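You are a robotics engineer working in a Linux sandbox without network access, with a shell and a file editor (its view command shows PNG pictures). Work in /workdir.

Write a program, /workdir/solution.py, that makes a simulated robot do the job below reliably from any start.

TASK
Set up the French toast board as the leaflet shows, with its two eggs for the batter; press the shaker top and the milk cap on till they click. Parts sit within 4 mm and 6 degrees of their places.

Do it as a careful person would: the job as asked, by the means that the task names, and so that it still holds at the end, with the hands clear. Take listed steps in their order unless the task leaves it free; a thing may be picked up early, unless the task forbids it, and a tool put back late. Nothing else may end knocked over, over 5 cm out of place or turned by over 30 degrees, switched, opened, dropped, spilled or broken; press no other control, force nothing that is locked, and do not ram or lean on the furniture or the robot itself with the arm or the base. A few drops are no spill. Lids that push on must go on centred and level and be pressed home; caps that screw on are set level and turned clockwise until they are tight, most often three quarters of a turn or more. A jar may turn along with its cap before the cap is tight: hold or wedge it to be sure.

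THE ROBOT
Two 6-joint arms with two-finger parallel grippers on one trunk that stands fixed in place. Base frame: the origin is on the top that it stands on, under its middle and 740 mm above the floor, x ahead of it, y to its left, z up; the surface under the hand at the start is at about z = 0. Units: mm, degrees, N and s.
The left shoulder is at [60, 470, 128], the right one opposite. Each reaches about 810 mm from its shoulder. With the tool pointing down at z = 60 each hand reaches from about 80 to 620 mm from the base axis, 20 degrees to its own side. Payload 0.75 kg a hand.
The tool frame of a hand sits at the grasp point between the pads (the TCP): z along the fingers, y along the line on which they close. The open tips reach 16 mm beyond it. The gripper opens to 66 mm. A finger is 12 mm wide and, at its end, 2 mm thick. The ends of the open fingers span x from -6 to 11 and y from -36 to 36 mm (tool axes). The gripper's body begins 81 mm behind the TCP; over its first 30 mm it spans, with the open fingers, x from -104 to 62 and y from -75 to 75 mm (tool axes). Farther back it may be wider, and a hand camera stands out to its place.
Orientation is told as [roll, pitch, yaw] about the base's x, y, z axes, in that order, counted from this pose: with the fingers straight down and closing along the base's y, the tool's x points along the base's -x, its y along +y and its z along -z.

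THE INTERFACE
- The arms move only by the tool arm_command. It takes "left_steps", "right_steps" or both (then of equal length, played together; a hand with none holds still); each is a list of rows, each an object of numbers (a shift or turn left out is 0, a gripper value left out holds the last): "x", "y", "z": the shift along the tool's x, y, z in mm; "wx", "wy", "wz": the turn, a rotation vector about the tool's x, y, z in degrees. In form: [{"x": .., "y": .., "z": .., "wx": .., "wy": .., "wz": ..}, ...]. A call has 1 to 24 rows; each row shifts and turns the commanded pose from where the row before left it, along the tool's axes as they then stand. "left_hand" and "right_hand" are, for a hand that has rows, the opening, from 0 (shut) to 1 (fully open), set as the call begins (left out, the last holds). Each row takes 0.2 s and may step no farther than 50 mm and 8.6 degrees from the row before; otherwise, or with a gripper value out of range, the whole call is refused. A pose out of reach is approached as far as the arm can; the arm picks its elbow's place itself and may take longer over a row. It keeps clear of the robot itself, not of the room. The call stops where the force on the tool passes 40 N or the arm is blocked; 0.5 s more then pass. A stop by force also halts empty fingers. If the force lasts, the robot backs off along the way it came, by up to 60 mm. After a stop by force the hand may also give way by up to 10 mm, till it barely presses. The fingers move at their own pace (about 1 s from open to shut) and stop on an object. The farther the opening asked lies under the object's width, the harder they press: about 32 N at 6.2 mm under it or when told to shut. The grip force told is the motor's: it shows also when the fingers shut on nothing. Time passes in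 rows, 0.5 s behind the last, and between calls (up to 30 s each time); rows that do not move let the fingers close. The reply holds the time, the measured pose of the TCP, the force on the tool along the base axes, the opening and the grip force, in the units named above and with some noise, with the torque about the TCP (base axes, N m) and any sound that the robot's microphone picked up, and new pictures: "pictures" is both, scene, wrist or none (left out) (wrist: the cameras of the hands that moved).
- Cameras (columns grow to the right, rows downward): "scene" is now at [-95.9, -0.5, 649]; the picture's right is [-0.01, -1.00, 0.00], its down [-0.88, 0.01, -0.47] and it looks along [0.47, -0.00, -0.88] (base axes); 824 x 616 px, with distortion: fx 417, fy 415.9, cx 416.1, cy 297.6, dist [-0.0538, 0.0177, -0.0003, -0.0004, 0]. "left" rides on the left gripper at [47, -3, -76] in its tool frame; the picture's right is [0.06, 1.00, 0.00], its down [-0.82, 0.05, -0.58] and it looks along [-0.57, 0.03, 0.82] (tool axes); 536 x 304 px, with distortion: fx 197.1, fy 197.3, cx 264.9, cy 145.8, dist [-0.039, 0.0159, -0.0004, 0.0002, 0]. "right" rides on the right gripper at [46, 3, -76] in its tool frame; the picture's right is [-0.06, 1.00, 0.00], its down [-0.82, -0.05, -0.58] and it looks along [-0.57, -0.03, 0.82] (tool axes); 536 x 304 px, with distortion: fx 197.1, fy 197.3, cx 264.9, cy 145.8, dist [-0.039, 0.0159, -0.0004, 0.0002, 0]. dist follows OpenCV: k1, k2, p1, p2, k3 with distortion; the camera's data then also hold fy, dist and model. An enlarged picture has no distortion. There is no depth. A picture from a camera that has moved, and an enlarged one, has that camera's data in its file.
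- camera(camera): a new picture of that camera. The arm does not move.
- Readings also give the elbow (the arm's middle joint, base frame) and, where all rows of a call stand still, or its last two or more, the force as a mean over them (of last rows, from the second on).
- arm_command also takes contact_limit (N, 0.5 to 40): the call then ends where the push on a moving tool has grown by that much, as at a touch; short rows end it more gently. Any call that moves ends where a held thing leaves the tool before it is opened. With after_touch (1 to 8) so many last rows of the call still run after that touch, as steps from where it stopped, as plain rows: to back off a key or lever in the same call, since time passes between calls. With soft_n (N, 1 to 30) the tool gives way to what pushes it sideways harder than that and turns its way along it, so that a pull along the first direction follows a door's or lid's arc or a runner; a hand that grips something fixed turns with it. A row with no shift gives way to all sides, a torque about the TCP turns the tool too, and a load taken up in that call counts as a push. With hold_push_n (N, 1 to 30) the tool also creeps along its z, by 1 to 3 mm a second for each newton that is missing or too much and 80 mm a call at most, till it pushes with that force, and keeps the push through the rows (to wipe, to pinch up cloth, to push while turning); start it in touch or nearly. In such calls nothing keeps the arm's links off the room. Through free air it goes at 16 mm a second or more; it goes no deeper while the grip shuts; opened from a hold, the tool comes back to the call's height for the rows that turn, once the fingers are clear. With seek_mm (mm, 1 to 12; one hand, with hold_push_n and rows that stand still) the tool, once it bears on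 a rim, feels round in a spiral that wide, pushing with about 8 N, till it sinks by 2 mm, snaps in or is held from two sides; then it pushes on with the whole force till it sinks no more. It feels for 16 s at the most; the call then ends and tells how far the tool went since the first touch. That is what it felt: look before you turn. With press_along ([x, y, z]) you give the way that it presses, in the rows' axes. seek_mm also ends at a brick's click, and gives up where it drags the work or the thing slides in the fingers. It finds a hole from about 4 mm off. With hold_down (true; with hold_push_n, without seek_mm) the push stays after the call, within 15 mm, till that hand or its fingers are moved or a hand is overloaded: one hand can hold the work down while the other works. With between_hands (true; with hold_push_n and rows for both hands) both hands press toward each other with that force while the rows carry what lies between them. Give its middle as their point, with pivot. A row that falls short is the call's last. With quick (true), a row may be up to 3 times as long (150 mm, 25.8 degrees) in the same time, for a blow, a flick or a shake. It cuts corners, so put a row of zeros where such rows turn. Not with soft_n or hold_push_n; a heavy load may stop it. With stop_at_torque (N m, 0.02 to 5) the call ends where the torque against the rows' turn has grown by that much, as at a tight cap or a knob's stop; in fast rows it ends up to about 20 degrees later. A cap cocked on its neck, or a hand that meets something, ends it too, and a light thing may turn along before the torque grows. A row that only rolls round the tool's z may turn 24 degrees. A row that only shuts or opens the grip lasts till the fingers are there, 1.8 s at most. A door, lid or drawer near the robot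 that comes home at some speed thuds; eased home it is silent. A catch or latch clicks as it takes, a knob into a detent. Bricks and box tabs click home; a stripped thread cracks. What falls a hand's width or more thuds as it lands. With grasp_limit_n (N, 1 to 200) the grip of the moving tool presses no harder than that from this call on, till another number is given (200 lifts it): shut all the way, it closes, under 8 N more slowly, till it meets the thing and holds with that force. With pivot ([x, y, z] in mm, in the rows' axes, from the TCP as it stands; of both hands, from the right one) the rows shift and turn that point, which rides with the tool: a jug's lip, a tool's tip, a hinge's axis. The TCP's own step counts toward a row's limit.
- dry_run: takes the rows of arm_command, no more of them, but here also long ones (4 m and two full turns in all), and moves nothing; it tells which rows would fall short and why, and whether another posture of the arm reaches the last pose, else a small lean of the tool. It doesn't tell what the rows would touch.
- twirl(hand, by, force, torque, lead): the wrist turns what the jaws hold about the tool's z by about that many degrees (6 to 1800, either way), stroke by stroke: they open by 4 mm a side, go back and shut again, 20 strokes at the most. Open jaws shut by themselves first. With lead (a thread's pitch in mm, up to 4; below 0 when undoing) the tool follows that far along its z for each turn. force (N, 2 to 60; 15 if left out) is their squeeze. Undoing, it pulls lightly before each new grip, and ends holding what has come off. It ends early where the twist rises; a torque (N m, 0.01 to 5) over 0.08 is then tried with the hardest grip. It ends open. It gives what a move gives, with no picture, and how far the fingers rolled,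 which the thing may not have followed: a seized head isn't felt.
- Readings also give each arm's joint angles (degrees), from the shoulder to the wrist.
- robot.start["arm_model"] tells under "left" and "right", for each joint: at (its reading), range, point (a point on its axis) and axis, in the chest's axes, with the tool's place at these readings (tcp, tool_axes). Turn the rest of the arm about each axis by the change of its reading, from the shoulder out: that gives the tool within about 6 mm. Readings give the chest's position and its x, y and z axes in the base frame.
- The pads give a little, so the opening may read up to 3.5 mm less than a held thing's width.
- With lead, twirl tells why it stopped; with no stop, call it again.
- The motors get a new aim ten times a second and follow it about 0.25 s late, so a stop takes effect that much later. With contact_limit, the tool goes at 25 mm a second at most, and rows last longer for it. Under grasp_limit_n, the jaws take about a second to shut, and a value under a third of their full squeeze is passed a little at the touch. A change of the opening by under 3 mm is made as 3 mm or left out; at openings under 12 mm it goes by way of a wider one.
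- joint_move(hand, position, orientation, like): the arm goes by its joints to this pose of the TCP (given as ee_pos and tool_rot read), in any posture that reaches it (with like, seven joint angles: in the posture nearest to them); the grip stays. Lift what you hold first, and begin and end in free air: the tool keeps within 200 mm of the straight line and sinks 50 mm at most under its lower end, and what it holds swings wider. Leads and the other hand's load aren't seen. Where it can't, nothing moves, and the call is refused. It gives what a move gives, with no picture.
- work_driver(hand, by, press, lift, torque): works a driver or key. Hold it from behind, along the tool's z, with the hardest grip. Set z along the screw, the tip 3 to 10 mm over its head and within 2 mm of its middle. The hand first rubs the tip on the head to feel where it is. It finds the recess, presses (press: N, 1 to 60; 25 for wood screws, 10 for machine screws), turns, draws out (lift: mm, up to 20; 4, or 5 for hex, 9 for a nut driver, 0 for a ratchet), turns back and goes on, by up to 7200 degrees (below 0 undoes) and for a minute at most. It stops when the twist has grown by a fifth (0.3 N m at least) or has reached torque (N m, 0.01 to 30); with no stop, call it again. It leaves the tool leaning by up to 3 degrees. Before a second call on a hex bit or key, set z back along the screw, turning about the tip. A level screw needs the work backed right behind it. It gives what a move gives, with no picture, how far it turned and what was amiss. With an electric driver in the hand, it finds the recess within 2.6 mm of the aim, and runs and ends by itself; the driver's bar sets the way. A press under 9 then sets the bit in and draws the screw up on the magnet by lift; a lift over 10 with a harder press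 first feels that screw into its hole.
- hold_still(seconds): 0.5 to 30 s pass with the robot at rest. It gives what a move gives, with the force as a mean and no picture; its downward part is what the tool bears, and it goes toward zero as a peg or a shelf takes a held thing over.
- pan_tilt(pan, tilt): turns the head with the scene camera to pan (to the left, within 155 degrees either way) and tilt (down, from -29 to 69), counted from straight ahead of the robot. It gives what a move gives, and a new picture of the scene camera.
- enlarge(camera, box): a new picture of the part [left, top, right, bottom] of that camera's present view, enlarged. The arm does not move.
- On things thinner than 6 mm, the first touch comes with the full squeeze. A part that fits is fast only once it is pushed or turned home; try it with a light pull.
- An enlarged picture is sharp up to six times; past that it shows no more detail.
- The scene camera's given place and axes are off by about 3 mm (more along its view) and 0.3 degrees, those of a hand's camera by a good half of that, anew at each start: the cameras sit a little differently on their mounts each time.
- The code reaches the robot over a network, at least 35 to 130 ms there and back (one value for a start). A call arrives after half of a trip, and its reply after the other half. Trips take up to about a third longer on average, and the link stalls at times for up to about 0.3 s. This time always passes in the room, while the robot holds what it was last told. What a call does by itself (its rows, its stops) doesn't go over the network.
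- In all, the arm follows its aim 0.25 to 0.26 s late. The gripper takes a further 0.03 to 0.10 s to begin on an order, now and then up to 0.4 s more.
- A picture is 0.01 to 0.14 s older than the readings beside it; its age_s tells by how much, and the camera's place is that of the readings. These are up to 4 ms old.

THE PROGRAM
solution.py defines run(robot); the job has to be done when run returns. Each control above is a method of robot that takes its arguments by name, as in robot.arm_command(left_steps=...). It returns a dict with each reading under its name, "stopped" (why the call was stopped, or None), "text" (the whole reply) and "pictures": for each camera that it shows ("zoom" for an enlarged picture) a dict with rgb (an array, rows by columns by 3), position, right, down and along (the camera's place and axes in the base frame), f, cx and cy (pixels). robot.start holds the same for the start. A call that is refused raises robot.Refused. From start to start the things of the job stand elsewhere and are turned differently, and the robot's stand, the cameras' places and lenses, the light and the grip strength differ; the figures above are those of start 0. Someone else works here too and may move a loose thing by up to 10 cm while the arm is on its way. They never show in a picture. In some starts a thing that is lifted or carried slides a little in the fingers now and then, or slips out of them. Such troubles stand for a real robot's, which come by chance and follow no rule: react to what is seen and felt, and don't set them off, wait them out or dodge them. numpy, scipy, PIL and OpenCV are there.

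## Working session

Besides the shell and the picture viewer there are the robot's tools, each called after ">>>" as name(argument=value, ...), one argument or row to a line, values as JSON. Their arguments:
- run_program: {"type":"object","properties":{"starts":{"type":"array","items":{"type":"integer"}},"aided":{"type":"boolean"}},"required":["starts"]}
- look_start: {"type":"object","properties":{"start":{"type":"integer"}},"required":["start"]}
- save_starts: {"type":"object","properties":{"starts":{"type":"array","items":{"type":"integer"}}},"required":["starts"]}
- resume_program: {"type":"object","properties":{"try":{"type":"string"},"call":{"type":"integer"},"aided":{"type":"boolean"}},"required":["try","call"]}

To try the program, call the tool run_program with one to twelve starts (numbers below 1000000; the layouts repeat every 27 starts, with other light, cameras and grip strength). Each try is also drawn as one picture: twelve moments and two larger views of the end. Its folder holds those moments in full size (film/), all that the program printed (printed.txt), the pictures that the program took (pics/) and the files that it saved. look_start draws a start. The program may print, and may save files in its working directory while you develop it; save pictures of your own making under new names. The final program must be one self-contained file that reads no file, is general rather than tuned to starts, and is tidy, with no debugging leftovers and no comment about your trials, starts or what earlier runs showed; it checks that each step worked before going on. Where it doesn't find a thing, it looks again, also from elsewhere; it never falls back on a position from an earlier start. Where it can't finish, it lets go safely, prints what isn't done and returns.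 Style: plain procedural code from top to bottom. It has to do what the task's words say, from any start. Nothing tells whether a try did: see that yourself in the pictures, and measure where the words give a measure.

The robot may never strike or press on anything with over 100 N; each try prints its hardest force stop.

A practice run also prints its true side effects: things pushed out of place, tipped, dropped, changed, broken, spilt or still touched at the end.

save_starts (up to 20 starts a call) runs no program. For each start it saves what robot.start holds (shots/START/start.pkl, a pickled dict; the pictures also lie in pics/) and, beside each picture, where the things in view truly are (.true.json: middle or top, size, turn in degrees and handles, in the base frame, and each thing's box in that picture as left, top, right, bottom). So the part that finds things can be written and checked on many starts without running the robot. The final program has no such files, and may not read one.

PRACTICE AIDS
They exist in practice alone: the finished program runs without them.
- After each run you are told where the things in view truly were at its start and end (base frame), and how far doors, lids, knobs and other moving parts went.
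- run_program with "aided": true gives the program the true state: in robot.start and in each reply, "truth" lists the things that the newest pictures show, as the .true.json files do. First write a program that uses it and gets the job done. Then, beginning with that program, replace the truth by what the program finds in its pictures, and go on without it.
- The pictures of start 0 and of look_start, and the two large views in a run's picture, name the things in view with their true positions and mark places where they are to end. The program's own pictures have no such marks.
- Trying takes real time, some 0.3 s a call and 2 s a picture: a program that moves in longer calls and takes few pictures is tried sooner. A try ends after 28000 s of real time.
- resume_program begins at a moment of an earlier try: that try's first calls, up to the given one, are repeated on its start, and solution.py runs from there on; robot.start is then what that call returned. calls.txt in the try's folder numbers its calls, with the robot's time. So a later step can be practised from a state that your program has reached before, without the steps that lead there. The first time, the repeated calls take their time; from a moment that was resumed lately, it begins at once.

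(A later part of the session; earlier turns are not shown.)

```bash
cd /workdir/dev; cat src/4_kinds.py; cat src/6_look.py
```

```text
# The kinds of things, and the ways a hand can hold them

DOWN = np.diag([-1.0, 1.0, -1.0])

# Bounds on log(red / green), log(blue / green) and log(green), less those of the table
WOOD = [(-0.1, 0.3), (-0.55, 0.15), (-0.6, 0.4)]
COOL = [(-9, -0.1), (-9, 9), (-9, 9)]
SLATE = [(-0.48, -0.13), (0.12, 0.5), (-1.1, -0.05)]
GREEN = [(-9, -0.5), (-9, -0.1), (-9, 9)]
RED = [(0.6, 9), (-9, 9), (-9, 9)]
BLUE = [(-9, -0.55), (0.55, 9), (-9, 9)]
BROWN = [(0.2, 0.7), (-0.8, 0), (-1.6, -0.2)]
WHITE = [(-0.28, 0.02), (0.03, 0.36), (-0.45, 9)]
BLACK = [(-0.4, 0.2), (-0.1, 0.5), (-9, -0.6)]
STEEL = [(-0.3, 0.03), (0.04, 0.38), (-1.1, 0.9)]
TOPPLED = (25, 55, 90)


def grips_at(site, slants, below):
    """Tool poses that close along the site's y, with the fingertips this far along its z."""
    grips = []
    for slant, roll in product(slants, (0, 180)):
        angle = np.radians(abs(slant))
        pad = [2, 0, 16.5 - (below - 7 * np.sin(angle)) / np.cos(angle)]
        grips.append(site @ pose(rotation=turn([0, slant, 0]) @ turn([0, 0, roll])) @ inverse(pose(pad)))
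    return grips


def round_grips(height, below, slants=(0, 12, 22, 32, 42, 54), angles=range(0, 360, 15)):
    """Grips from above an upright thing."""
    return [grip for angle in angles for grip in grips_at(yawed(angle) @ pose([0, 0, height], DOWN), slants, below)]


def side_grips(height, below, slants, step=15):
    """Grips from the side of an upright thing, leaning toward its head."""
    return [grip for angle in range(0, 360, step)
            for grip in grips_at(pose([0, 0, height], turn([0, 0, angle]) @ turn([0, 90, 0])), slants, below)]


def press_grips(height):
    """Tool poses at which a corner of the shut fingertips bears on the middle of a lid."""
    sites = [yawed(angle) @ pose([-7, 0, height], DOWN) for angle in range(0, 360, 15)]
    return [grip for site in sites for grip in grips_at(site, (6, 12, 22, 32, 42), 0)]


def rim_grips():
    """Grips on the long walls of a tub."""
    grips = []
    for k in (*range(7, 24, 2), *range(37, 54, 2)):
        across = unit(np.cross(TUB_RIM[k + 1] - TUB_RIM[k - 1], TUB_RIM[k] - TUB_FOOT[k]))
        down = unit(across * across[2] - [0, 0, 1])
        site = pose(TUB_RIM[k] + 12 * down, np.column_stack([np.cross(across, down), across, down]))
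        grips += grips_at(site, (-45, -30, -15, 0, 15, 30, 45), 11)
    return grips


def axis(*heights):
    return box((-2, 2), (-2, 2), heights)


def kind(form, colours, period, holds=(), spare_holds=(), squeeze=200, spins=True, rests=((0, 0),), falls=(),
         belt=None, play=3):
    """Colours are pairs of a colour and points that show it; the middle of the first is the mark.
    The thing looks the same after a turn by its period (0: any turn), and spins if it fits its place
    at any turn. Holds are pairs of a width and grips, the best first; spare ones are a last resort.
    Rests are pairs of a tilt and a height over the ground at which it is laid out, falls further tilts
    that it may have after a slip. The belt of a bottle runs round it through its labels. Play is how far
    it may spin in the fingers."""
    return Record(form=form, colours=colours, mark=colours[0][1].mean(0), period=period, holds=holds,
                  spare_holds=spare_holds, squeeze=squeeze, spins=spins, rests=rests, falls=falls, belt=belt,
                  play=play if period else 0.01, middle=np.array([0, 0, form.points[:, 2].max() / 2]))


def holds_for(sort, frame):
    """The holds for a thing with this pose. One that has fallen over is taken by its middle, wherever it is slim."""
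    holds, points = [], apply(frame, sort.form.points)
    if sort.falls and tilt(frame[:3, 2]) > 20:
        lengthwise = np.degrees(np.arctan2(frame[1, 2], frame[0, 2]))
        for angle, below in product((0, 20, -20, 90, 45, -45), (10.5, 7)):
            site = pose(apply(frame, sort.middle), turn([0, 0, lengthwise + angle]) @ DOWN)
            width = np.ptp(points @ site[:3, 1])
            if width < 58 and (angle == 0 or sort.form is EGG):
                holds.append((width, grips_at(inverse(frame) @ site, range(-60, 61, 10), below)))
    return [*holds, *sort.holds]


def tumbled(sort, frame, leans, step):
    """The pose, tilted about the thing's middle by each of these angles and toward all sides."""
    return [frame @ motion(np.r_[0, 0, 0, turn([0, 0, side]) @ [0, lean, 0]], sort.middle)
            for lean in leans for side in range(0, 360, step)]


def resting(sort, lean, yaw):
    """The pose, so tilted and turned, with the mark over the origin and the lowest point at z = 0."""
    frame = pose(rotation=turn([0, 0, yaw]) @ turn([0, lean, 0])) @ pose(-sort.mark)
    return raised(frame, -apply(frame, sort.form.points)[:, 2].min())


def along_tray(out):
    return np.vstack([box((-104 - out, 104 + out), range(-135, 136, 45), (2,)),
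                      box(range(-80, 81, 40), (-154 - out, 154 + out), (2,))])


KINDS = {
    "board": kind(BOARD, [(WOOD, axis(30))], 360),
    "tray": kind(TRAY, [(SLATE, box((-85, 0, 85), range(-135, 136, 54), (4,))), (COOL, along_tray(-12)),
                        (WOOD, along_tray(14))], 180),
    "tub": kind(TUB, [(GREEN, ring(50, 35, across=32)[::5])], 180, [(2, rim_grips())],
                spins=False, falls=(20,)),
    "vanilla": kind(VANILLA, [(RED, axis(80, 86))], 180, [(22, round_grips(82, 10))],
                    falls=TOPPLED, belt=lathe((17.1, 22.5), (17.1, 43))),
    "cap": kind(CAP, [(BLUE, ring(12, 8)[::10])], 0, [(41, round_grips(10, 8)), (41, round_grips(11, 2.3))]),
    "shaker": kind(SHAKER, [(BROWN, axis(62, 72, 78))], 90, [(34, round_grips(76, 6.5))],
                   spins=False, falls=TOPPLED),
    "milk": kind(MILK, [(WHITE, axis(75, 90, 105))], 180, [(35, round_grips(106, 12))],
                 falls=TOPPLED, belt=lathe((26, 27), (26, 53))),
    "egg": kind(EGG, [(WHITE, ring(8, 32)[::10])], 0, [(44, round_grips(26, 10.5))],
                squeeze=9, falls=(45, 90)),
    "fork": kind(FORK, [(BLACK, axis(9, 27, 45, 63, 81)), (WHITE, box((0,), (-1, 1), (105, 120, 128, 135)))], 180,
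                 [(2.5, round_grips(166, 12, (0, 12, 22, 32, 42, 52), (90, 270))),
                  (14.6, side_grips(56, 8.5, (52, 45, 38, 28, 15))),
                  (14.6, side_grips(56, 5.8, (52, 45, 38, 28, 15), 5))],
                 [*((14.6, side_grips(height, 5.8, (45, 30, 15, 0, -20, -40))) for height in (75, 50, 22)),
                  (5.8, side_grips(110, 5.5, (45, 30, 15, 0, -20, -40), 180))],
                 rests=((90, 6.7), (90, 0)), play=8),
    "top": kind(TOP, [(STEEL, ring(12, 14)[::10])], 0, [(39.4, round_grips(12, 8.5)), (39.4, round_grips(14, 4.5))]),
}


# Finding things. A thing whose place isn't known has the pose None.

REGIONS = [box((40, 600), ys, (0, 60)) for ys in ((100, 620), (-320, 320), (-620, -100))]
# How far a thing's tilt is in doubt, once it is measured and after it may have fallen
KNOWN_LEAN, ANY_LEAN = 0.2, 9


def body(thing):
    return thing.kind.form, thing.pose


def known_bodies(job, but=None):
    return [body(thing) for thing in job.things if thing.pose is not None and thing is not but]


def robot_bodies(job):
    return [part for arm in job.arms for part in arm_bodies(arm)]


def scene_view(job, points):
    """An enlarged view of the scene camera that takes in these points."""
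    whole = job.whole
    local = (points - whole["position"]) @ np.column_stack([whole["right"], whole["down"], whole["along"]])
    flat = local[:, :2] / local[:, 2:]
    flat *= 1 + whole["dist"][0] * (flat ** 2).sum(1, keepdims=True)
    pixels, size = flat * whole["f"] + [whole["cx"], whole["cy"]], np.array(whole["rgb"].shape[1::-1])
    half = size * np.clip(((np.ptp(pixels, axis=0) + 24) / size).max(), 1 / 6, 1) / 2
    middle = np.clip((pixels.min(0) + pixels.max(0)) / 2, half, size - half)
    reply = job.robot.enlarge(camera="scene", box=[int(x) for x in (*middle - half, *middle + half)])
    return make_view(reply["pictures"]["zoom"], job.level)


def close_view(job, thing, frame):
    return scene_view(job, apply(frame, thing.kind.form.points))


def hand_view(job, arm, but=None):
    """The view of the hand's camera. Where it sees the known things corrects the arm's errors."""
    read(job, job.robot.hold_still(seconds=0.5))
    picture = job.robot.enlarge(camera=arm.name, box=[48, 0, 488, 250])["pictures"]["zoom"]
    correction, pivot = camera_correction(arm, arm.errors), tool_pose(arm)[:3, 3]
    view = make_view(picture, correction)
    rates = np.column_stack([twist_of(correction @ inverse(camera_correction(arm, arm.errors + nudge)), pivot)
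                             for nudge in np.eye(18) / 100]) * 100
    root = np.linalg.cholesky(arm.covariance + np.diag(ERROR_DRIFT ** 2))
    others = arm_bodies(arm)[3:]
    if arm.held is not None or but is not None and but.pose is not None:
        others.append((but.kind.form, but.pose if arm.held is None else tool_pose(arm) @ arm.held))
    fit = match([view], known_bodies(job, but), others, pivot, rates @ root)
    if fit.share > 0.5 and fit.count > 40:
        arm.errors = arm.errors + root @ fit.amounts
        arm.covariance = root @ fit.covariance @ root.T
        view.frame = camera_correction(arm, arm.errors) @ inverse(correction) @ view.frame
    return view


def outline_score(views, form, frame, others):
    """How well the outline of a thing that is turned like this fits each view, here or nearby."""
    total = 0
    for view in views:
        points, normals, _ = edge_points(view, [(form, frame)], others)
        shifts = box(np.arange(-4, 4.1, 0.5), np.arange(-4, 4.1, 0.5), (0,)) @ view.frame[:3, :3].T
        if len(points) >= 10:
            total += alignment(view.grain, project(view, points + shifts[:, None]), normals).mean(1).max()
    return total / len(views)


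def fit_thing(job, thing, guess, views, shift, lift, lean, spin):
    """The pose that fits the views, within about these mm and degrees of the guess, and how well.
    Trust is the milder measure, for a thing that is expected there: bare metal may not show.
    An egg looks much alike whichever way it lies, so if its tilt is in doubt, all tilts are tried."""
    sort, others = thing.kind, known_bodies(job, thing) + robot_bodies(job)
    fit = match(views, [(sort.form, guess)], others, apply(guess, sort.mark),
                np.diag([shift, shift, lift, lean, lean, spin]))
    if sort.form is EGG and lean >= 1 and 0.2 < fit.share < 0.95:
        frames = tumbled(sort, fit.change @ guess, range(20, 180, 15), 20)
        best = fit.share + outline_score(views, EGG, fit.change @ guess, others) + 0.14
        for frame in sorted(frames, key=lambda frame: -outline_score(views, EGG, frame, others))[:6]:
            other = match(views, [(EGG, frame)], others, apply(frame, sort.middle), np.diag([2.5] * 3 + [6] * 3))
            worth = other.share + outline_score(views, EGG, other.change @ frame, others)
            if worth > best:
                best, fit, guess = worth, other, frame
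    share, outline = (fit.share, fit.outline) if fit.count >= 20 else (0, 0)
    return Record(pose=fit.change @ guess, share=share, trust=max(share, outline - 0.1))


def label_contrast(view, sort, frame, others):
    """How much the labels of a bottle with this pose differ from the bare wall between them."""
    points = apply(frame, sort.belt)
    pixels, sight = project(view, points), unit(view.frame[:3, 3] - points)
    facing = (unit(sort.belt * [1, 1, 0]) @ frame[:3, :3].T * sight).sum(1)
    shown = (facing > 0.15) & in_picture(view, pixels) & ~hidden(points, view.frame[:3, 3], others)
    printed = np.abs(unit(sort.belt[shown, :2])[:, 1]) > 0.5
    if printed.all() or not printed.any():
        return 0
    tones = np.log(sample(view.image, pixels))[shown]
    return printed.var() * shown.sum() * np.sum((tones[printed].mean(0) - tones[~printed].mean(0)) ** 2)


def best_turned(job, thing, frame, views):
    sort, others = thing.kind, known_bodies(job, thing) + robot_bodies(job)
    frames = [frame @ yawed(angle) for angle in range(0, sort.period or 1, 3)]
    if sort.belt is None:
        return max(frames, key=lambda turned: agreement(views, [(sort.form, turned)], others).sum())
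    return max(frames, key=lambda turned: sum(label_contrast(view, sort, turned, others) for view in views))


def table_tone(views):
    grid = box(range(80, 520, 10), range(-560, 560, 10), (0,))
    colours = np.vstack([sample(view.image, project(view, grid))[in_picture(view, project(view, grid))]
                         for view in views])
    reddest = colours[:, 0] > np.percentile(colours[:, 0], 60)
    return np.log(np.median(colours[reddest], axis=0) - 10)


def has_colour(values, table, colour):
    tone = (np.log(values - 10) - table) @ np.array([[1, 0, 0], [-1, -1, 1], [0, 1, 0]])
    low, high = np.transpose(colour)
    return ((tone > low) & (tone < high)).all(-1)


def colour_shares(view, table, sort, frame, shifts):
    """For each shift of a thing from this pose, the share of its colours that the view shows."""
    return np.mean([has_colour(sample(view.image, project(view, apply(frame, points) + shifts[:, None])),
                               table, colour).mean(1) for colour, points in sort.colours], axis=0)


def free_spots(job, sort, step):
    """Points of a grid on the table, the trays and the board, where a thing of this kind may be."""
    grid = box(np.arange(-20, 640, step), np.arange(-640, 640, step), (0,))
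    ground = relief([body(thing) for thing in job.things if thing.pose is not None and not thing.kind.holds])
    if not sort.holds:
        return grid[height_at(cv2.dilate(ground, np.ones((50, 50))), grid) == 0]
    grid[:, 2] = height_at(ground, grid)
    return grid[height_at(relief(known_bodies(job)), grid) <= grid[:, 2]]


def guesses(job, sort, rests, view, table):
    """Poses at which the view shows the colours and outline of this kind, with scores and handicaps."""
    eye, size = view.frame[:3, 3], np.ptp(sort.form.points, axis=0).max()
    step, turn_step = (3, 1000 / size if size > 150 else 15) if sort.holds else (8, 3)
    stride = step * view.f / (1.15 * eye[2])
    coloured = has_colour(view.image, table, sort.colours[0][0]).astype(np.float32)
    coloured = cv2.blur(coloured, (int((4 if sort.holds else 20) * stride) + 1,) * 2)
    grain = cv2.GaussianBlur(view.grain, (0, 0), stride / 2.5)
    grid, found = free_spots(job, sort, step), []
    for lean, foot in rests:
        rise = foot + apply(resting(sort, lean, 0), sort.mark)[2]
        handicap = 0.12 * ((lean, foot) != rests[0])
        spots = grid + [0, 0, rise]
        pixels = project(view, spots)
        columns, rows = np.clip(pixels.round().astype(int), 0, view.size - 1).T
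        spots = spots[in_picture(view, pixels, 5 * stride) & (coloured[rows, columns] > 0.2)]
        if sort.holds:
            spots = spots[~hidden(spots, eye, known_bodies(job) + robot_bodies(job))]
        patches = spots[:, :2] // (40 * step) @ [1000, 1]
        for patch in np.unique(patches):
            group = spots[patches == patch]
            middle, trials = group.mean(0), []
            for yaw in np.arange(0, 360 if lean % 180 else sort.period or 1, turn_step):
                frame = pose(middle + [0, 0, foot - rise]) @ resting(sort, lean, yaw)
                shares = colour_shares(view, table, sort, frame, group - middle)
                shifts, shares = (group - middle)[shares > 0.35], shares[shares > 0.35]
                if not len(shifts):
                    continue
                points, normals, _ = edge_points(view, [(sort.form, frame)], (), 2 * stride)
                if len(points) >= 10:
                    scores = alignment(grain, project(view, points + shifts[:, None]), normals).sum(1)
                    scores = scores / (len(points) + 5) + shares / 2
                    trials.append((scores.max() - handicap, pose(shifts[scores.argmax()]) @ frame, handicap))
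            found += sorted(trials, key=lambda trial: -trial[0])[:1]
    return found


def refine(job, thing, guess, views, lean, any_turn):
    """Fits the thing to close views, if so wished at whatever turn about its own axis."""
    lift, spin = (1.5 + lean / 3, 6) if thing.kind.holds else (0.3, 1.5)
    fit = fit_thing(job, thing, guess, views, 4, lift, lean, spin)
    if fit.trust < 0.25:
        return fit
    guess = best_turned(job, thing, fit.pose, views) if any_turn else fit.pose
    return fit_thing(job, thing, guess, views, 2.5, lift / 2, lean, spin / 2)


def strayed(thing, frame):
    """How far this pose is from where the thing was last known to be."""
    return 0 if thing.last is None else np.linalg.norm((frame - thing.last)[:2, 3])


def search(job, thing, views, from_scene):
    """Looks for the thing in the views, and checks the likeliest places more closely."""
    sort, table = thing.kind, table_tone(views)
    rests = [*sort.rests, *((lean, 0) for lean in sort.falls if thing.lean == ANY_LEAN)]
    found = [guess for view in views for guess in guesses(job, sort, rests, view, table)]
    if sort.form is FORK and thing.lean == ANY_LEAN:  # its head may mirror anything and lie at either end
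        found += [(score - 0.1, guess @ motion(np.r_[0, 0, 0, 0, 180, 0], sort.mark), handicap)
                  for score, guess, handicap in found]
    found.sort(key=lambda guess: strayed(thing, guess[1]) / 1500 - guess[0])
    best, tried = 0.55 if sort.holds else 0.3, []
    for _, guess, handicap in found:
        if best > 0.85 - 0.04 * len(tried) or len(tried) == 7 + 5 * (thing.lean == ANY_LEAN):
            break
        if any((np.abs(guess - other)[:3] < [0.3, 0.3, 0.3, 5]).all() for other in tried):
            continue
        tried.append(guess)
        close = [close_view(job, thing, guess), *(thing.glimpses if from_scene else views)]
        fit = refine(job, thing, guess, close, thing.lean, bool(sort.holds))
        best_view = close[0] if from_scene else views[0]
        shown, whole = (len(agreement([best_view], [(sort.form, fit.pose)], others))
                        for others in (known_bodies(job, thing) + robot_bodies(job), ()))
        colours = colour_shares(best_view, table, sort, fit.pose, np.zeros((1, 3)))[0]
        worth = fit.share + (colours - 0.8) * (1 if sort.holds else len(sort.colours)) / 3 - handicap / 2
        if shown > 0.4 * whole and worth > best:
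            best, thing.pose = worth, fit.pose


def level_by_board(job, views):
    """Corrects the scene camera so that the board lies flat on the table."""
    board = job.board
    seen = fit_thing(job, board, board.pose, [close_view(job, board, board.pose)], 3, 3, 0.4, 1).pose
    board.pose = pose([*seen[:2, 3], 0]) @ yawed(heading(seen))
    job.level = board.pose @ inverse(seen) @ job.level
    for view in views:
        view.frame = board.pose @ inverse(seen) @ view.frame


def likeness(job, thing, views):
    """How well the views agree with the thing's pose: 1 if they don't show it, 0 if it has none."""
    if thing.pose is None:
        return 0
    scores = agreement(views, [body(thing)], known_bodies(job, thing) + robot_bodies(job))
    return scores.mean() if len(scores) > 20 else 1


def recheck(job, thing, views):
    """If the thing has moved, fits it anew near where it was or at its seat, or else forgets its pose."""
    before, like = thing.pose, likeness(job, thing, views)
    sure, possible = (0.55, 0.3) if thing.kind.holds else (0.7, 0.7)
    if like >= sure:
        return
    places = [] if before is None else [(before, thing.lean)]
    if thing.tried and seat_pose(thing) is not None:
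        turns = range(0, thing.kind.period if thing.kind.spins else 0, 45)
        places += [(seat_pose(thing) @ yawed(angle), 1) for angle in turns or (0,)]
    for guess, lean in places:
        fit = refine(job, thing, guess, [close_view(job, thing, guess), *thing.glimpses], lean, guess is not before)
        thing.pose = fit.pose
        if fit.trust > 0.6 and likeness(job, thing, views) > possible:
            thing.lean = lean
            return
    thing.pose = before if like > possible else None


def survey(job):
    """Checks with the scene camera that all things are where they were, and finds those that aren't."""
    views = [scene_view(job, region) for region in REGIONS]
    for things in ([job.board], job.trays, job.parts, job.trays):
        for thing in things:
            recheck(job, thing, views)
        for thing in sorted(things, key=lambda thing: list(KINDS).index(thing.name)):
            if thing.pose is None:
                search(job, thing, views, True)
                if thing is job.board and thing.pose is not None:
                    level_by_board(job, views)
            if thing.pose is None and thing.last is not None and thing.kind.holds and thing.lean < ANY_LEAN:
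                thing.lean = ANY_LEAN
                search(job, thing, views, True)
            thing.last, thing.glimpses = thing.last if thing.pose is None else thing.pose, []


def seat_pose(thing):
    return None if thing.base.pose is None else thing.base.pose @ thing.seat
```

```bash
cd /workdir; cut -c1-150 runs/034_start211/calls.txt | sed -n '195,262p'; echo; cut -c1-150 runs/034_start209/calls.txt | awk 'NR>215' | grep -v enlarge | head -120
```

```text
195 245.1 s arm_command
196 246.1 s arm_command
197 247.0 s arm_command
198 248.0 s arm_command
199 249.0 s arm_command
200 249.8 s arm_command
201 252.1 s arm_command
202 253.9 s arm_command
203 255.3 s arm_command
204 256.4 s hold_still
205 256.5 s enlarge
206 258.3 s joint_move
207 259.9 s joint_move
208 260.0 s enlarge
209 262.8 s enlarge
210 263.0 s enlarge
211 263.1 s enlarge
212 266.6 s dry_run
213 266.9 s dry_run
214 270.4 s dry_run
215 270.6 s dry_run
216 274.0 s dry_run
217 274.3 s dry_run
218 277.8 s dry_run
219 278.0 s dry_run
220 281.4 s dry_run
221 281.6 s dry_run
222 285.0 s dry_run
223 285.2 s dry_run
224 288.5 s dry_run
225 288.8 s dry_run
226 292.2 s dry_run
227 292.4 s dry_run
228 295.6 s dry_run
229 295.9 s dry_run
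230 296.4 s dry_run
231 296.7 s dry_run
232 297.2 s dry_run
233 297.5 s dry_run
234 298.0 s dry_run
235 298.3 s dry_run
236 298.8 s dry_run
237 299.1 s dry_run
238 299.8 s dry_run
239 300.1 s dry_run
240 302.1 s arm_command
241 303.6 s joint_move
242 305.2 s joint_move
243 306.8 s joint_move
244 307.9 s hold_still
245 307.9 s enlarge
246 309.3 s arm_command
247 310.3 s arm_command
248 311.4 s hold_still
249 311.4 s enlarge
250 314.4 s arm_command
251 315.5 s hold_still
252 315.6 s enlarge
253 316.8 s arm_command
254 320.5 s arm_command
255 322.1 s arm_command
256 326.5 s arm_command
257 330.3 s arm_command
258 331.3 s hold_still
259 331.4 s enlarge
260 331.6 s enlarge
261 335.5 s arm_command
262 336.4 s arm_command

216 278.3 s dry_run
217 281.4 s dry_run
218 281.7 s dry_run
219 284.7 s dry_run
220 284.9 s dry_run
221 287.9 s dry_run
222 288.1 s dry_run
223 291.1 s dry_run
224 291.4 s dry_run
225 294.7 s dry_run
226 295.0 s dry_run
227 298.1 s dry_run
228 298.4 s dry_run
229 301.5 s dry_run
230 301.8 s dry_run
231 304.6 s dry_run
232 304.9 s dry_run
233 307.9 s dry_run
234 308.1 s dry_run
235 311.0 s dry_run
236 311.2 s dry_run
237 314.2 s dry_run
238 314.5 s dry_run
239 317.3 s dry_run
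240 317.5 s dry_run
241 320.4 s dry_run
242 320.6 s dry_run
243 333.3 s dry_run
244 333.6 s dry_run
245 336.1 s dry_run
246 336.4 s dry_run
247 338.9 s dry_run
248 339.1 s dry_run
249 341.7 s dry_run
250 341.9 s dry_run
251 355.6 s dry_run
252 355.8 s dry_run
253 361.1 s dry_run
254 361.4 s dry_run
255 364.2 s dry_run
256 364.4 s dry_run
261 370.6 s dry_run
262 370.9 s dry_run
263 373.7 s dry_run
264 373.9 s dry_run
265 376.7 s dry_run
266 376.9 s dry_run
267 379.7 s dry_run
268 380.0 s dry_run
269 382.8 s dry_run
270 383.1 s dry_run
271 385.8 s dry_run
272 386.0 s dry_run
273 388.9 s dry_run
274 389.2 s dry_run
275 392.1 s dry_run
276 392.3 s dry_run
277 395.4 s dry_run
278 395.7 s dry_run
279 398.7 s dry_run
280 398.9 s dry_run
281 402.1 s dry_run
282 402.3 s dry_run
283 405.4 s dry_run
284 405.6 s dry_run
285 408.6 s dry_run
286 408.8 s dry_run
287 411.7 s dry_run
288 412.0 s dry_run
289 415.1 s dry_run
290 415.3 s dry_run
291 418.4 s dry_run
292 418.6 s dry_run
293 421.7 s dry_run
294 422.0 s dry_run
295 434.7 s dry_run
296 434.9 s dry_run
297 437.7 s dry_run
298 438.0 s dry_run
299 440.7 s dry_run
300 441.0 s dry_run
301 443.6 s dry_run
302 443.9 s dry_run
303 458.0 s dry_run
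304 458.2 s dry_run
305 464.7 s dry_run
306 464.9 s dry_run
307 467.6 s dry_run
308 467.8 s dry_run
313 474.3 s dry_run
314 474.7 s dry_run
315 477.6 s dry_run
316 477.9 s dry_run
317 480.8 s dry_run
318 481.0 s dry_run
319 483.8 s dry_run
320 484.0 s dry_run
321 486.9 s dry_run
322 487.2 s dry_run
323 490.0 s dry_run
324 490.3 s dry_run
325 493.3 s dry_run
326 493.5 s dry_run
327 496.6 s dry_run
328 496.8 s dry_run
329 500.0 s dry_run
330 500.3 s dry_run
331 503.1 s dry_run
332 503.4 s dry_run
333 506.2 s dry_run
334 506.4 s dry_run
335 509.3 s dry_run
336 509.6 s dry_run
337 512.8 s dry_run
338 513.0 s dry_run
339 515.8 s dry_run
340 516.0 s dry_run
341 519.1 s dry_run
342 519.4 s dry_run
343 522.4 s dry_run
```

```bash
cd /workdir; cut -c1-150 runs/034_start211/calls.txt | sed -n '262,330p' | awk '{printf "%s %s %s | ", $1,$2,$4} END{print ""}'; cut -c1-150 runs/034_start209/calls.txt | sed -n '150,216p' | awk '{printf "%s %s %s | ", $1,$2,$4} END{print ""}'; ls runs/034_start211/pics/*.png | xargs -n1 basename | tr '\n' ' '; echo; ls runs/034_start209/pics/*.png | xargs -n1 basename | tr '\n' ' '; cat dev/sheet.py
```

```text
262 336.4 arm_command | 263 337.5 hold_still | 264 337.6 enlarge | 265 337.7 enlarge | 266 341.5 arm_command | 267 342.5 arm_command | 268 343.4 arm_command | 269 344.4 arm_command | 270 345.4 arm_command | 271 346.4 arm_command | 272 347.4 arm_command | 273 348.3 arm_command | 274 349.2 arm_command | 275 351.4 arm_command | 276 353.2 arm_command | 277 354.6 arm_command | 278 355.7 hold_still | 279 355.7 enlarge | 280 357.4 joint_move | 281 359.0 joint_move | 282 359.0 enlarge | 283 359.3 enlarge | 284 359.4 enlarge | 285 359.5 enlarge | 286 389.6 enlarge | 287 389.7 enlarge | 288 389.9 enlarge | 289 390.0 enlarge | 290 420.1 enlarge | 291 420.2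 enlarge | 292 420.4 enlarge | 293 420.6 enlarge | 294 450.6 enlarge | 295 450.8 enlarge | 296 450.9 enlarge | 297 451.1 enlarge | 298 481.1 enlarge | 299 481.2 enlarge | 300 481.4 enlarge | 301 481.6 enlarge | 302 511.6 enlarge | 303 511.8 enlarge | 304 511.9 enlarge | 305 512.1 enlarge | 306 542.2 enlarge | 307 542.3 enlarge | 308 542.5 enlarge | 309 542.7 enlarge | 310 572.7 enlarge | 311 572.9 enlarge | 312 573.0 enlarge | 313 573.2 enlarge | 314 603.2 enlarge | 315 603.4 enlarge | 316 603.5 enlarge | 317 603.6 enlarge | 318 633.7 enlarge | 319 633.8 enlarge | 320 634.0 enlarge | 321 634.1 enlarge | 322 664.2 enlarge | 323 664.4 enlarge | 324 664.5 enlarge | 325 664.7 enlarge | 
150 200.3 arm_command | 151 201.3 hold_still | 152 201.4 enlarge | 153 203.2 joint_move | 154 204.8 joint_move | 155 204.9 enlarge | 156 205.2 enlarge | 157 205.3 enlarge | 158 205.4 enlarge | 159 207.0 dry_run | 160 207.2 dry_run | 161 209.6 arm_command | 162 211.2 joint_move | 163 212.3 hold_still | 164 212.3 enlarge | 165 213.7 arm_command | 166 214.7 arm_command | 167 215.7 hold_still | 168 215.8 enlarge | 169 218.8 arm_command | 170 219.8 hold_still | 171 219.9 enlarge | 172 221.1 arm_command | 173 222.0 arm_command | 174 223.0 arm_command | 175 223.9 arm_command | 176 227.5 arm_command | 177 229.0 arm_command | 178 233.3 arm_command | 179 237.7 arm_command | 180 238.8 arm_command | 181 239.8 hold_still | 182 239.9 enlarge | 183 240.0 enlarge | 184 241.3 arm_command | 185 242.3 arm_command | 186 243.3 hold_still | 187 243.4 enlarge | 188 243.6 enlarge | 189 246.9 arm_command | 190 247.8 arm_command | 191 248.8 arm_command | 192 249.7 arm_command | 193 250.7 arm_command | 194 251.7 arm_command | 195 252.6 arm_command | 196 253.7 arm_command | 197 254.4 arm_command | 198 256.8 arm_command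 | 199 258.6 arm_command | 200 259.9 arm_command | 201 260.9 hold_still | 202 260.9 enlarge | 203 263.0 joint_move | 204 264.8 joint_move | 205 264.8 enlarge | 206 265.1 enlarge | 207 265.2 enlarge | 208 265.2 enlarge | 209 268.1 dry_run | 210 268.5 dry_run | 211 271.3 dry_run | 212 271.5 dry_run | 213 274.6 dry_run | 214 274.9 dry_run | 215 278.0 dry_run | 216 278.3 dry_run | 
000_left.png 000_right.png 000_scene.png 004_scene.png 005_zoom.png 006_zoom.png 007_zoom.png 008_zoom.png 010_zoom.png 011_zoom.png 012_zoom.png 013_zoom.png 014_zoom.png 015_zoom.png 016_zoom.png 018_zoom.png 019_zoom.png 020_zoom.png 021_zoom.png 022_zoom.png 023_zoom.png 024_zoom.png 025_zoom.png 026_zoom.png 027_zoom.png 029_zoom.png 030_zoom.png 031_zoom.png 032_zoom.png 034_zoom.png 036_zoom.png 037_zoom.png 038_zoom.png 040_zoom.png 045_zoom.png 052_zoom.png 060_zoom.png 067_zoom.png 073_zoom.png 079_zoom.png 090_zoom.png 094_zoom.png 098_zoom.png 106_zoom.png 107_zoom.png 111_zoom.png 112_zoom.png 129_zoom.png 132_zoom.png 133_zoom.png 134_zoom.png 135_zoom.png 142_zoom.png 150_zoom.png 153_zoom.png 160_zoom.png 161_zoom.png 166_zoom.png 167_zoom.png 184_zoom.png 186_zoom.png 187_zoom.png 188_zoom.png 189_zoom.png 196_zoom.png 200_zoom.png 203_zoom.png 210_zoom.png 211_zoom.png 214_zoom.png 215_zoom.png 235_zoom.png 238_zoom.png 239_zoom.png 240_zoom.png 241_zoom.png 278_zoom.png 282_zoom.png 286_zoom.png 294_zoom.png 295_zoom.png 299_zoom.png 300_zoom.png 315_zoom.png 318_zoom.png 319_zoom.png 320_zoom.png 321_zoom.png 322_zoom.png 324_zoom.png 325_zoom.png 326_zoom.png 327_zoom.png 329_zoom.png 330_zoom.png 331_zoom.png 332_zoom.png 334_zoom.png 335_zoom.png 336_zoom.png 337_zoom.png 339_zoom.png 340_zoom.png 341_zoom.png 342_zoom.png 344_zoom.png 345_zoom.png 346_zoom.png 347_zoom.png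 349_zoom.png 350_zoom.png 351_zoom.png 352_zoom.png 354_zoom.png 355_zoom.png 356_zoom.png 357_zoom.png 359_zoom.png 360_zoom.png 361_zoom.png 362_zoom.png 363_zoom.png 364_zoom.png 365_zoom.png 366_zoom.png 368_zoom.png 369_zoom.png 370_zoom.png 
000_left.png 000_right.png 000_scene.png 005_scene.png 006_zoom.png 007_zoom.png 008_zoom.png 009_zoom.png 011_zoom.png 012_zoom.png 013_zoom.png 014_zoom.png 015_zoom.png 017_zoom.png 018_zoom.png 019_zoom.png 020_zoom.png 021_zoom.png 022_zoom.png 024_zoom.png 025_zoom.png 026_zoom.png 027_zoom.png 029_zoom.png 030_zoom.png 032_zoom.png 033_zoom.png 035_zoom.png 040_zoom.png 047_zoom.png 054_zoom.png 060_zoom.png 065_zoom.png 071_zoom.png 081_zoom.png 086_zoom.png 090_zoom.png 100_zoom.png 101_zoom.png 104_zoom.png 105_zoom.png 124_zoom.png 128_zoom.png 129_zoom.png 130_zoom.png 131_zoom.png 139_zoom.png 143_zoom.png 147_zoom.png 155_zoom.png 156_zoom.png 160_zoom.png 161_zoom.png 178_zoom.png 181_zoom.png 182_zoom.png 183_zoom.png 184_zoom.png 191_zoom.png 195_zoom.png 198_zoom.png 211_zoom.png 212_zoom.png 216_zoom.png 217_zoom.png 233_zoom.png 236_zoom.png 237_zoom.png 238_zoom.png 239_zoom.png 293_zoom.png 294_zoom.png 295_zoom.png 296_zoom.png 349_zoom.png 350_zoom.png 351_zoom.png 352_zoom.png 405_zoom.png 406_zoom.png 407_zoom.png 408_zoom.png 459_zoom.png 460_zoom.png 461_zoom.png 463_zoom.png 514_zoom.png 515_zoom.png 516_zoom.png 517_zoom.png 568_zoom.png 569_zoom.png 570_zoom.png 571_zoom.png 622_zoom.png 623_zoom.png 624_zoom.png 625_zoom.png 676_zoom.png 677_zoom.png 678_zoom.png 679_zoom.png 730_zoom.png 731_zoom.png 732_zoom.png 733_zoom.png 783_zoom.png 784_zoom.png 785_zoom.png 786_zoom.png 837_zoom.png 838_zoom.png 839_zoom.png 840_zoom.png 890_zoom.png 891_zoom.png 892_zoom.png 893_zoom.png import sys
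from PIL import Image, ImageDraw
def sheet(files,out,cols=3,w=640):
    ims=[Image.open(f).convert('RGB') for f in files]
    ims=[im.resize((w,int(im.height*w/im.width))) for im in ims]
    h=max(im.height for im in ims); rows=(len(ims)+cols-1)//cols
    W=Image.new('RGB',(cols*w,rows*h))
    for i,(im,f) in enumerate(zip(ims,files)):
        ImageDraw.Draw(im).text((3,3),f.split('/')[-1][:-4],fill=(255,0,0),font_size=16)
        W.paste(im,((i%cols)*w,(i//cols)*h))
    W.save(out)
if __name__=='__main__':
    sheet(sys.argv[4:],sys.argv[1],int(sys.argv[2]),int(sys.argv[3]))
```

```bash
cd /workdir/dev; cat src/2_shapes.py src/3_vision.py
```

```text
# Shapes, each in its own frame with z up from its foot

def ring(radius, z, at=(0, 0), across=None):
    angles = np.radians(np.arange(0, 360, 6))
    return np.column_stack([at[0] + radius * np.cos(angles),
                            at[1] + (across or radius) * np.sin(angles), z + 0 * angles])


def lathe(*profile, at=(0, 0)):
    return np.vstack([ring(radius, z, at) for radius, z in profile])


def rectangle(a, b, z, at=(0, 0), corner=0):
    angles = np.linspace(0, np.pi / 2, 5 if corner else 1)
    arc = np.column_stack([np.cos(angles), np.sin(angles)]) * corner + [a - corner, b - corner]
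    outline = np.vstack([arc, arc[::-1] * [-1, 1], -arc, arc[::-1] * [1, -1]]) + at
    return np.column_stack([outline, np.full(len(outline), z)])


def box(xs, ys, zs):
    return np.array(list(product(xs, ys, zs)), float)


def labels(radius, half_angle, low, high):
    angles = np.radians(np.linspace(-half_angle, half_angle, 17))
    arc = radius * np.column_stack([np.sin(angles), np.cos(angles), 0 * angles])
    outline = np.vstack([arc + [0, 0, low], arc[::-1] + [0, 0, high]])
    return [outline, outline * [-1, -1, 1]]


def shape(hulls=(), lines=(), blocks=(), hollow=False):
    """Hulls are convex solids whose outline shows, blocks only take up room, lines are edges."""
    solids = []
    for points in blocks if hollow else [*hulls, *blocks]:
        planes = np.unique(ConvexHull(points).equations.round(4), axis=0)
        middle = points.mean(0)
        solids.append(Record(points=points, planes=planes, middle=middle,
                             radius=np.linalg.norm(points - middle, axis=1).max()))
    return Record(hulls=hulls, lines=lines, solids=solids,
                  points=np.vstack([*hulls, *lines, *blocks]))


BOARD_TOP, HOLE_FLOOR, ROW = 30.3, 16, -68
OVALS, EGG_HOLES = [(-95, 45), (95, 45)], [(-165, ROW), (-100, ROW)]
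MILK_HOLE, SQUARE_HOLE, VANILLA_HOLE, TUBE = (-22, ROW), (54, ROW), (118, ROW), (172.2, ROW)
TUBE_TOP = 72
TUB_FOOT = ring(52.3, 3.3, across=38.5)
TUB_RIM = ring(82.2, 66.3 + 11.5 * ring(1, 0)[:, 0] ** 2, across=53.7)
FORK_HEAD = np.array([(0, y, z) for y, z in [
    (2.9, 91), (2.9, 118), (11.7, 132), (11.7, 140), (10.2, 176), (8.5, 176), (7, 140),
    (5.5, 140), (4, 176), (2.3, 176), (0.7, 140)]], float)
FORK_OUTLINE = np.vstack([FORK_HEAD, FORK_HEAD[::-1] * [1, -1, 1]])
SHAKER_LABEL = box((20.8,), (-18, 18), (18.5, 47.9))[[0, 1, 3, 2]]

BOARD = shape(
    lines=[rectangle(200, 110, BOARD_TOP), rectangle(22, 22, BOARD_TOP, SQUARE_HOLE),
           *(ring(59.2, BOARD_TOP, at, 43.8) for at in OVALS),
           *(ring(21.3, BOARD_TOP, at) for at in EGG_HOLES),
           ring(27.5, BOARD_TOP, MILK_HOLE), ring(18.2, BOARD_TOP, VANILLA_HOLE),
           ring(12.2, TUBE_TOP, TUBE), ring(8.6, TUBE_TOP - 1.8, TUBE)],
    blocks=[box((-200, 200), (-110, 110), (0, BOARD_TOP)),
            lathe((12.2, BOARD_TOP), (12.2, TUBE_TOP - 4), at=TUBE)])
TRAY = shape(
    [np.vstack([rectangle(104.3, 154.3, z, corner=12) for z in (0.5, 11)])], hollow=True,
    blocks=[box((-100, 100), (-150, 150), (0, 4)),
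            *(box((s * 99.5, s * 103.5), (-148, 148), (0, 11.4)) for s in (1, -1)),
            *(box((-98, 98), (s * 149.5, s * 153.5), (0, 11.4)) for s in (1, -1))])
TUB = shape([np.vstack([ring(49.3, 0, across=35.5), TUB_FOOT, TUB_RIM])], [TUB_RIM])
EGG = shape([lathe(*((22 * np.sin(a) * (1 + 0.104 * np.cos(a)), 28.5 * (1 - np.cos(a)))
                     for a in np.linspace(0.05, np.pi - 0.05, 21)))])
MILK = shape([lathe((22.5, 0), (26, 3.5), (26, 66.2), (21.4, 78), (16, 92.6)),
              lathe((16, 92.6), (16, 103.4)), lathe((17.5, 103.4), (17.5, 109.2), (16, 110.7))],
             labels(26, 60, 24.3, 56))
SHAKER = shape([np.vstack([rectangle(17, 17, 0), rectangle(20.8, 20.8, 3.8, corner=3.8),
                           rectangle(20.8, 20.8, 63.6, corner=3.8), rectangle(17, 17, 67.4)]),
                lathe((16.9, 67.4), (16.9, 78.5), (16, 79.4))],
               [ring(14.6, 79.4), *(apply(yawed(a), SHAKER_LABEL) for a in range(0, 360, 90))])
VANILLA = shape([lathe((14.4, 0), (17.1, 2.7), (17.1, 56), (14.2, 62), (10.9, 66), (9, 69.4)),
                 lathe((10.9, 74.2), (10.9, 88.3), (10.2, 89))], labels(17.1, 61, 20.2, 45.7))
CAP = shape([lathe((20.5, 0), (20.5, 12.2))], [ring(20.5, 12.2)])
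TOP = shape([lathe((19.7, 0), (19.7, 16.4))], [ring(19.7, 16.4)])
FORK = shape([lathe((4.9, 0), (7.3, 2.8), (7.3, 87.4), (5.3, 91.3))], [FORK_OUTLINE])


def fingers(gap):
    finger = np.vstack([box((-5, 9), (0, 3), (16.5,)), box((-22, 30), (0, 38), (-62, -81))])
    return [(finger + [0, gap / 2, 0]) * [1, side, 1] for side in (1, -1)]


GRIPPER_BODY = [box((-26, 26), (-75, 75), (-111, -81)), box((-104, -26), (-23, 23), (-165, -81)),
                box((26, 62), (-16, 16), (-111, -78)), box((-32, 32), (-38, 38), (-225, -111))]


# Matching shapes to pictures. A body is a pair of a shape and its pose.

def make_view(picture, correction):
    axes = np.column_stack([picture[key] for key in ("right", "down", "along")])
    frame = correction @ pose(picture["position"], Rotation.from_matrix(axes).as_matrix())
    image = cv2.GaussianBlur(picture["rgb"].astype(np.float32) + 25, (0, 0), 0.8)
    slope = (cv2.Sobel(image, -1, 1, 0) + 1j * cv2.Sobel(image, -1, 0, 1)) / (8 * image)
    grain = (slope ** 2).sum(2) / ((np.abs(slope) ** 2).sum(2) + 0.04 ** 2)
    return Record(frame=frame, image=image, size=np.array(image.shape[1::-1]), f=picture["f"],
                  centre=np.array([picture["cx"], picture["cy"]]),
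                  grain=np.dstack([grain.real, grain.imag]).astype(np.float32))


def project(view, points):
    local = (points - view.frame[:3, 3]) @ view.frame[:3, :3]
    return view.centre + view.f * local[..., :2] / np.maximum(local[..., 2:], 1)


def in_picture(view, pixels, margin=3):
    return ((pixels > margin) & (pixels < view.size - 1 - margin)).all(-1)


def sample(image, pixels):
    spots = pixels.reshape(-1, *pixels.shape[-2:]).astype(np.float32)
    values = cv2.remap(image, spots, None, cv2.INTER_LINEAR, borderMode=cv2.BORDER_REPLICATE)
    return values.reshape(pixels.shape[:-1] + image.shape[2:])


def hidden(points, eye, bodies):
    covered = np.zeros(len(points), bool)
    for form, frame in bodies:
        local, origin = apply(inverse(frame), points), apply(inverse(frame), eye)
        rays = unit(local - origin)
        for solid in form.solids:
            miss = np.linalg.norm(np.cross(solid.middle - origin, rays), axis=1)
            near = np.flatnonzero((miss < solid.radius) & ~covered)
            normals, offsets = solid.planes[:, :3], solid.planes[:, 3] + 0.5
            at_point, at_eye = local[near] @ normals.T + offsets, normals @ origin + offsets
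            cut = at_point / (at_point - at_eye + 1e-9)
            enters = np.where(at_point > at_eye, cut, 0).max(1, initial=0)
            leaves = np.where(at_point > at_eye, 1, cut).min(1, initial=1)
            covered[near] = (enters < leaves) & (at_eye > 0).any()
    return covered


def edge_points(view, bodies, others=(), spacing=5):
    """Points on the bodies' edges that the view shows, their normals in it, and which lie on hulls."""
    eye = view.frame[:3, 3]
    loops = [apply(frame, line) for form, frame in bodies for line in form.lines]
    on_lines = sum(map(len, loops))
    for form, frame in bodies:
        for hull in form.hulls:
            points = apply(frame, hull)
            ahead = unit(points.mean(0) - eye)
            side = unit(np.cross(ahead, [0.3, 0.5, 0.8]))
            flat = (points - eye) @ np.column_stack([side, np.cross(ahead, side)])
            flat *= 1000 / np.maximum((points - eye) @ ahead, 1)[:, None]
            loops.append(points[cv2.convexHull(flat.astype(np.float32), returnPoints=False)[:, 0]])
    starts = np.vstack(loops)
    spans = np.vstack([np.roll(loop, -1, 0) for loop in loops]) - starts
    counts = (np.linalg.norm(spans, axis=1) / 3).astype(int) + 1
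    steps = np.repeat(spans / counts[:, None], counts, 0)
    starts = np.repeat(starts, counts, 0) + steps * np.concatenate([*map(np.arange, counts)])[:, None]
    begin, end = project(view, starts), project(view, starts + steps)
    lengths = np.linalg.norm(end - begin, axis=1) * in_picture(view, begin)
    lengths *= (starts - eye) @ view.frame[:3, 2] > 45
    run = np.cumsum(lengths)
    marks = np.arange(spacing / 2, run[-1], spacing)
    k = np.searchsorted(run, marks)
    points = starts[k] + steps[k] * (1 - (run[k] - marks) / lengths[k])[:, None]
    shown = in_picture(view, project(view, points)) & ~hidden(points, eye, [*bodies, *others])
    return points[shown], unit(end - begin)[k][shown, ::-1] * [1, -1], k[shown] >= counts[:on_lines].sum()


def edge_offsets(view, pixels, normals, reach):
    """How far along each normal the likeliest edge of the picture lies, and its contrast."""
    offsets = np.arange(-reach - 1.5, reach + 1.6, 0.5)
    along = np.arange(-2, 3)[:, None, None] * (normals[:, ::-1] * [1, -1])[:, None, None]
    grid = pixels[:, None, None] + along + offsets[:, None] * normals[:, None, None]
    profile = sample(view.image, grid).mean(1)
    profile /= profile.mean(1, keepdims=True)
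    slope, offsets = np.linalg.norm(profile[:, 2:] - profile[:, :-2], axis=2), offsets[2:-2]
    before, peak, after = slope[:, :-2], slope[:, 1:-1], slope[:, 2:]
    worth = (peak >= before) * (peak > after) * np.sqrt(peak) * np.exp(-(offsets / reach) ** 2)
    best = np.arange(len(pixels)), worth.argmax(1)
    before, peak, after = before[best], peak[best], after[best]
    fine = 0.25 * (before - after) / np.minimum(before - 2 * peak + after, -1e-9)
    return offsets[best[1]] + fine * (worth[best] > 0), peak * (worth[best] > 0)


def alignment(grain, pixels, normals):
    """How well the picture's edges at these pixels run across these normals, from -1 to 1."""
    doubled = np.column_stack([normals[:, 0] ** 2 - normals[:, 1] ** 2, 2 * normals.prod(1)])
    return (sample(grain, pixels) * doubled).sum(-1)


def agreement(views, bodies, others):
    """The alignment at each point of the bodies' edges in the views."""
    scores = [np.zeros(0)]
    for view in views:
        points, normals, _ = edge_points(view, bodies, others, 3)
        if len(points):
            scores.append(alignment(view.grain, project(view, points), normals))
    return np.concatenate(scores)


def pixel_rates(view, points, pivot):
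    pixels = project(view, points)
    rates = [project(view, apply(motion(twist, pivot), points)) - pixels for twist in np.eye(6) / 100]
    return pixels, 100 * np.stack(rates, -1)


def rough_match(views, bodies, others, pivot, spread):
    """Tries random motions, ever finer, and gives the one that lays most edges onto edges."""
    sights = []
    for view in views:
        points, normals, _ = edge_points(view, bodies, others)
        if len(points) >= 10:
            few = slice(None, None, len(points) // 150 + 1)
            pixels, rates = pixel_rates(view, points[few], pivot)
            sights.append((view, pixels, normals[few], rates @ spread))
    size = spread.shape[1]
    if not sights:
        return np.zeros(size)
    rates = np.concatenate([sight[3] for sight in sights])
    gains, modes = np.linalg.eigh(np.einsum("nai,naj->ij", rates, rates) / len(rates))
    random = np.random.default_rng(0)
    trials = 1.3 * random.normal(size=(5000, size)) * np.linspace(0, 1, 5000)[:, None] ** 0.2
    for blur in np.geomspace(max(np.sqrt(gains.sum()) / 5, 1.2), 1.2, 4):
        grains = [cv2.GaussianBlur(sight[0].grain, (0, 0), blur) for sight in sights]
        for _ in range(3):
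            score = sum(alignment(grain, pixels + np.einsum("nai,mi->mna", rates, trials), normals).sum(1)
                        for grain, (_, pixels, normals, rates) in zip(grains, sights))
            best = trials[np.argsort(-score * np.exp(-0.01 * (trials ** 2).sum(1)))[:50]]
            strides = np.minimum(0.5 * blur / np.sqrt(np.abs(gains) + 1e-9), 0.4)
            trials = np.vstack([best, np.repeat(best, 16, 0) + random.normal(size=(800, size)) * strides @ modes.T])
    return best[0]


def rarity(normals, chosen):
    """Weights for the chosen edge points by which all directions of edges count alike."""
    return chosen / (15 + (np.abs(normals @ normals[chosen].T) > 0.95).sum(1))


def match(views, bodies, others, pivot, spread):
    """Moves the bodies together till their edges fit the views.

    The motion is the twist spread @ amounts about the pivot, with amounts about 1 in size. Gives
    that motion, the amounts, their covariance, and the shares of all edge points and of those on the
    outlines that were found.
    """
    amounts = rough_match(views, bodies, others, pivot, spread)
    for reach in (5, 3, 2, 2):
        change = motion(spread @ amounts, pivot)
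        parts = []
        for view in views:
            points, normals, outer = edge_points(view, [(form, change @ frame) for form, frame in bodies], others)
            if len(points) >= 10:
                pixels, rates = pixel_rates(view, points, apply(change, pivot))
                parts.append((np.einsum("na,nai->ni", normals, rates) @ spread,
                              *edge_offsets(view, pixels, normals, reach), alignment(view.grain, pixels, normals),
                              rarity(normals, outer >= 0), rarity(normals, outer)))
        if not parts:
            return Record(change=np.eye(4), share=0, outline=0, count=0)
        rates, offsets, contrast, aligned, all_edges, outlines = map(np.concatenate, zip(*parts))
        step = np.zeros(len(amounts))
        for _ in range(4):
            misfit = (offsets - rates @ step) / (reach / 3.5)
            weights = 0.25 * contrast ** 2 / (contrast ** 2 + 0.04 ** 2) / (1 + misfit ** 2) ** 2
            information = rates.T @ (rates * weights[:, None]) + np.eye(len(amounts))
            step = np.linalg.solve(information, rates.T @ (weights * offsets) - amounts)
        amounts = amounts + step
    found = (np.abs(offsets - rates @ step) < 1.2) & (aligned > 0.1)
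    return Record(change=motion(spread @ amounts, pivot), amounts=amounts, covariance=np.linalg.inv(information),
                  share=found @ all_edges / all_edges.sum(), outline=found @ outlines / max(outlines.sum(), 1),
                  count=len(found))
```

```bash
cd /workdir; P=runs/034_start211/pics; python dev/sheet.py dev/a.png 4 480 $P/{200,203,210,211,214,215,235,238,278,282,286,294,295,299,300,315,318}_zoom.png; P=runs/034_start209/pics; python dev/sheet.py dev/b.png 4 480 $P/{191,195,198,211,212,216,217,233,236,237,238,239}_zoom.png
```

```text
(no output)
```

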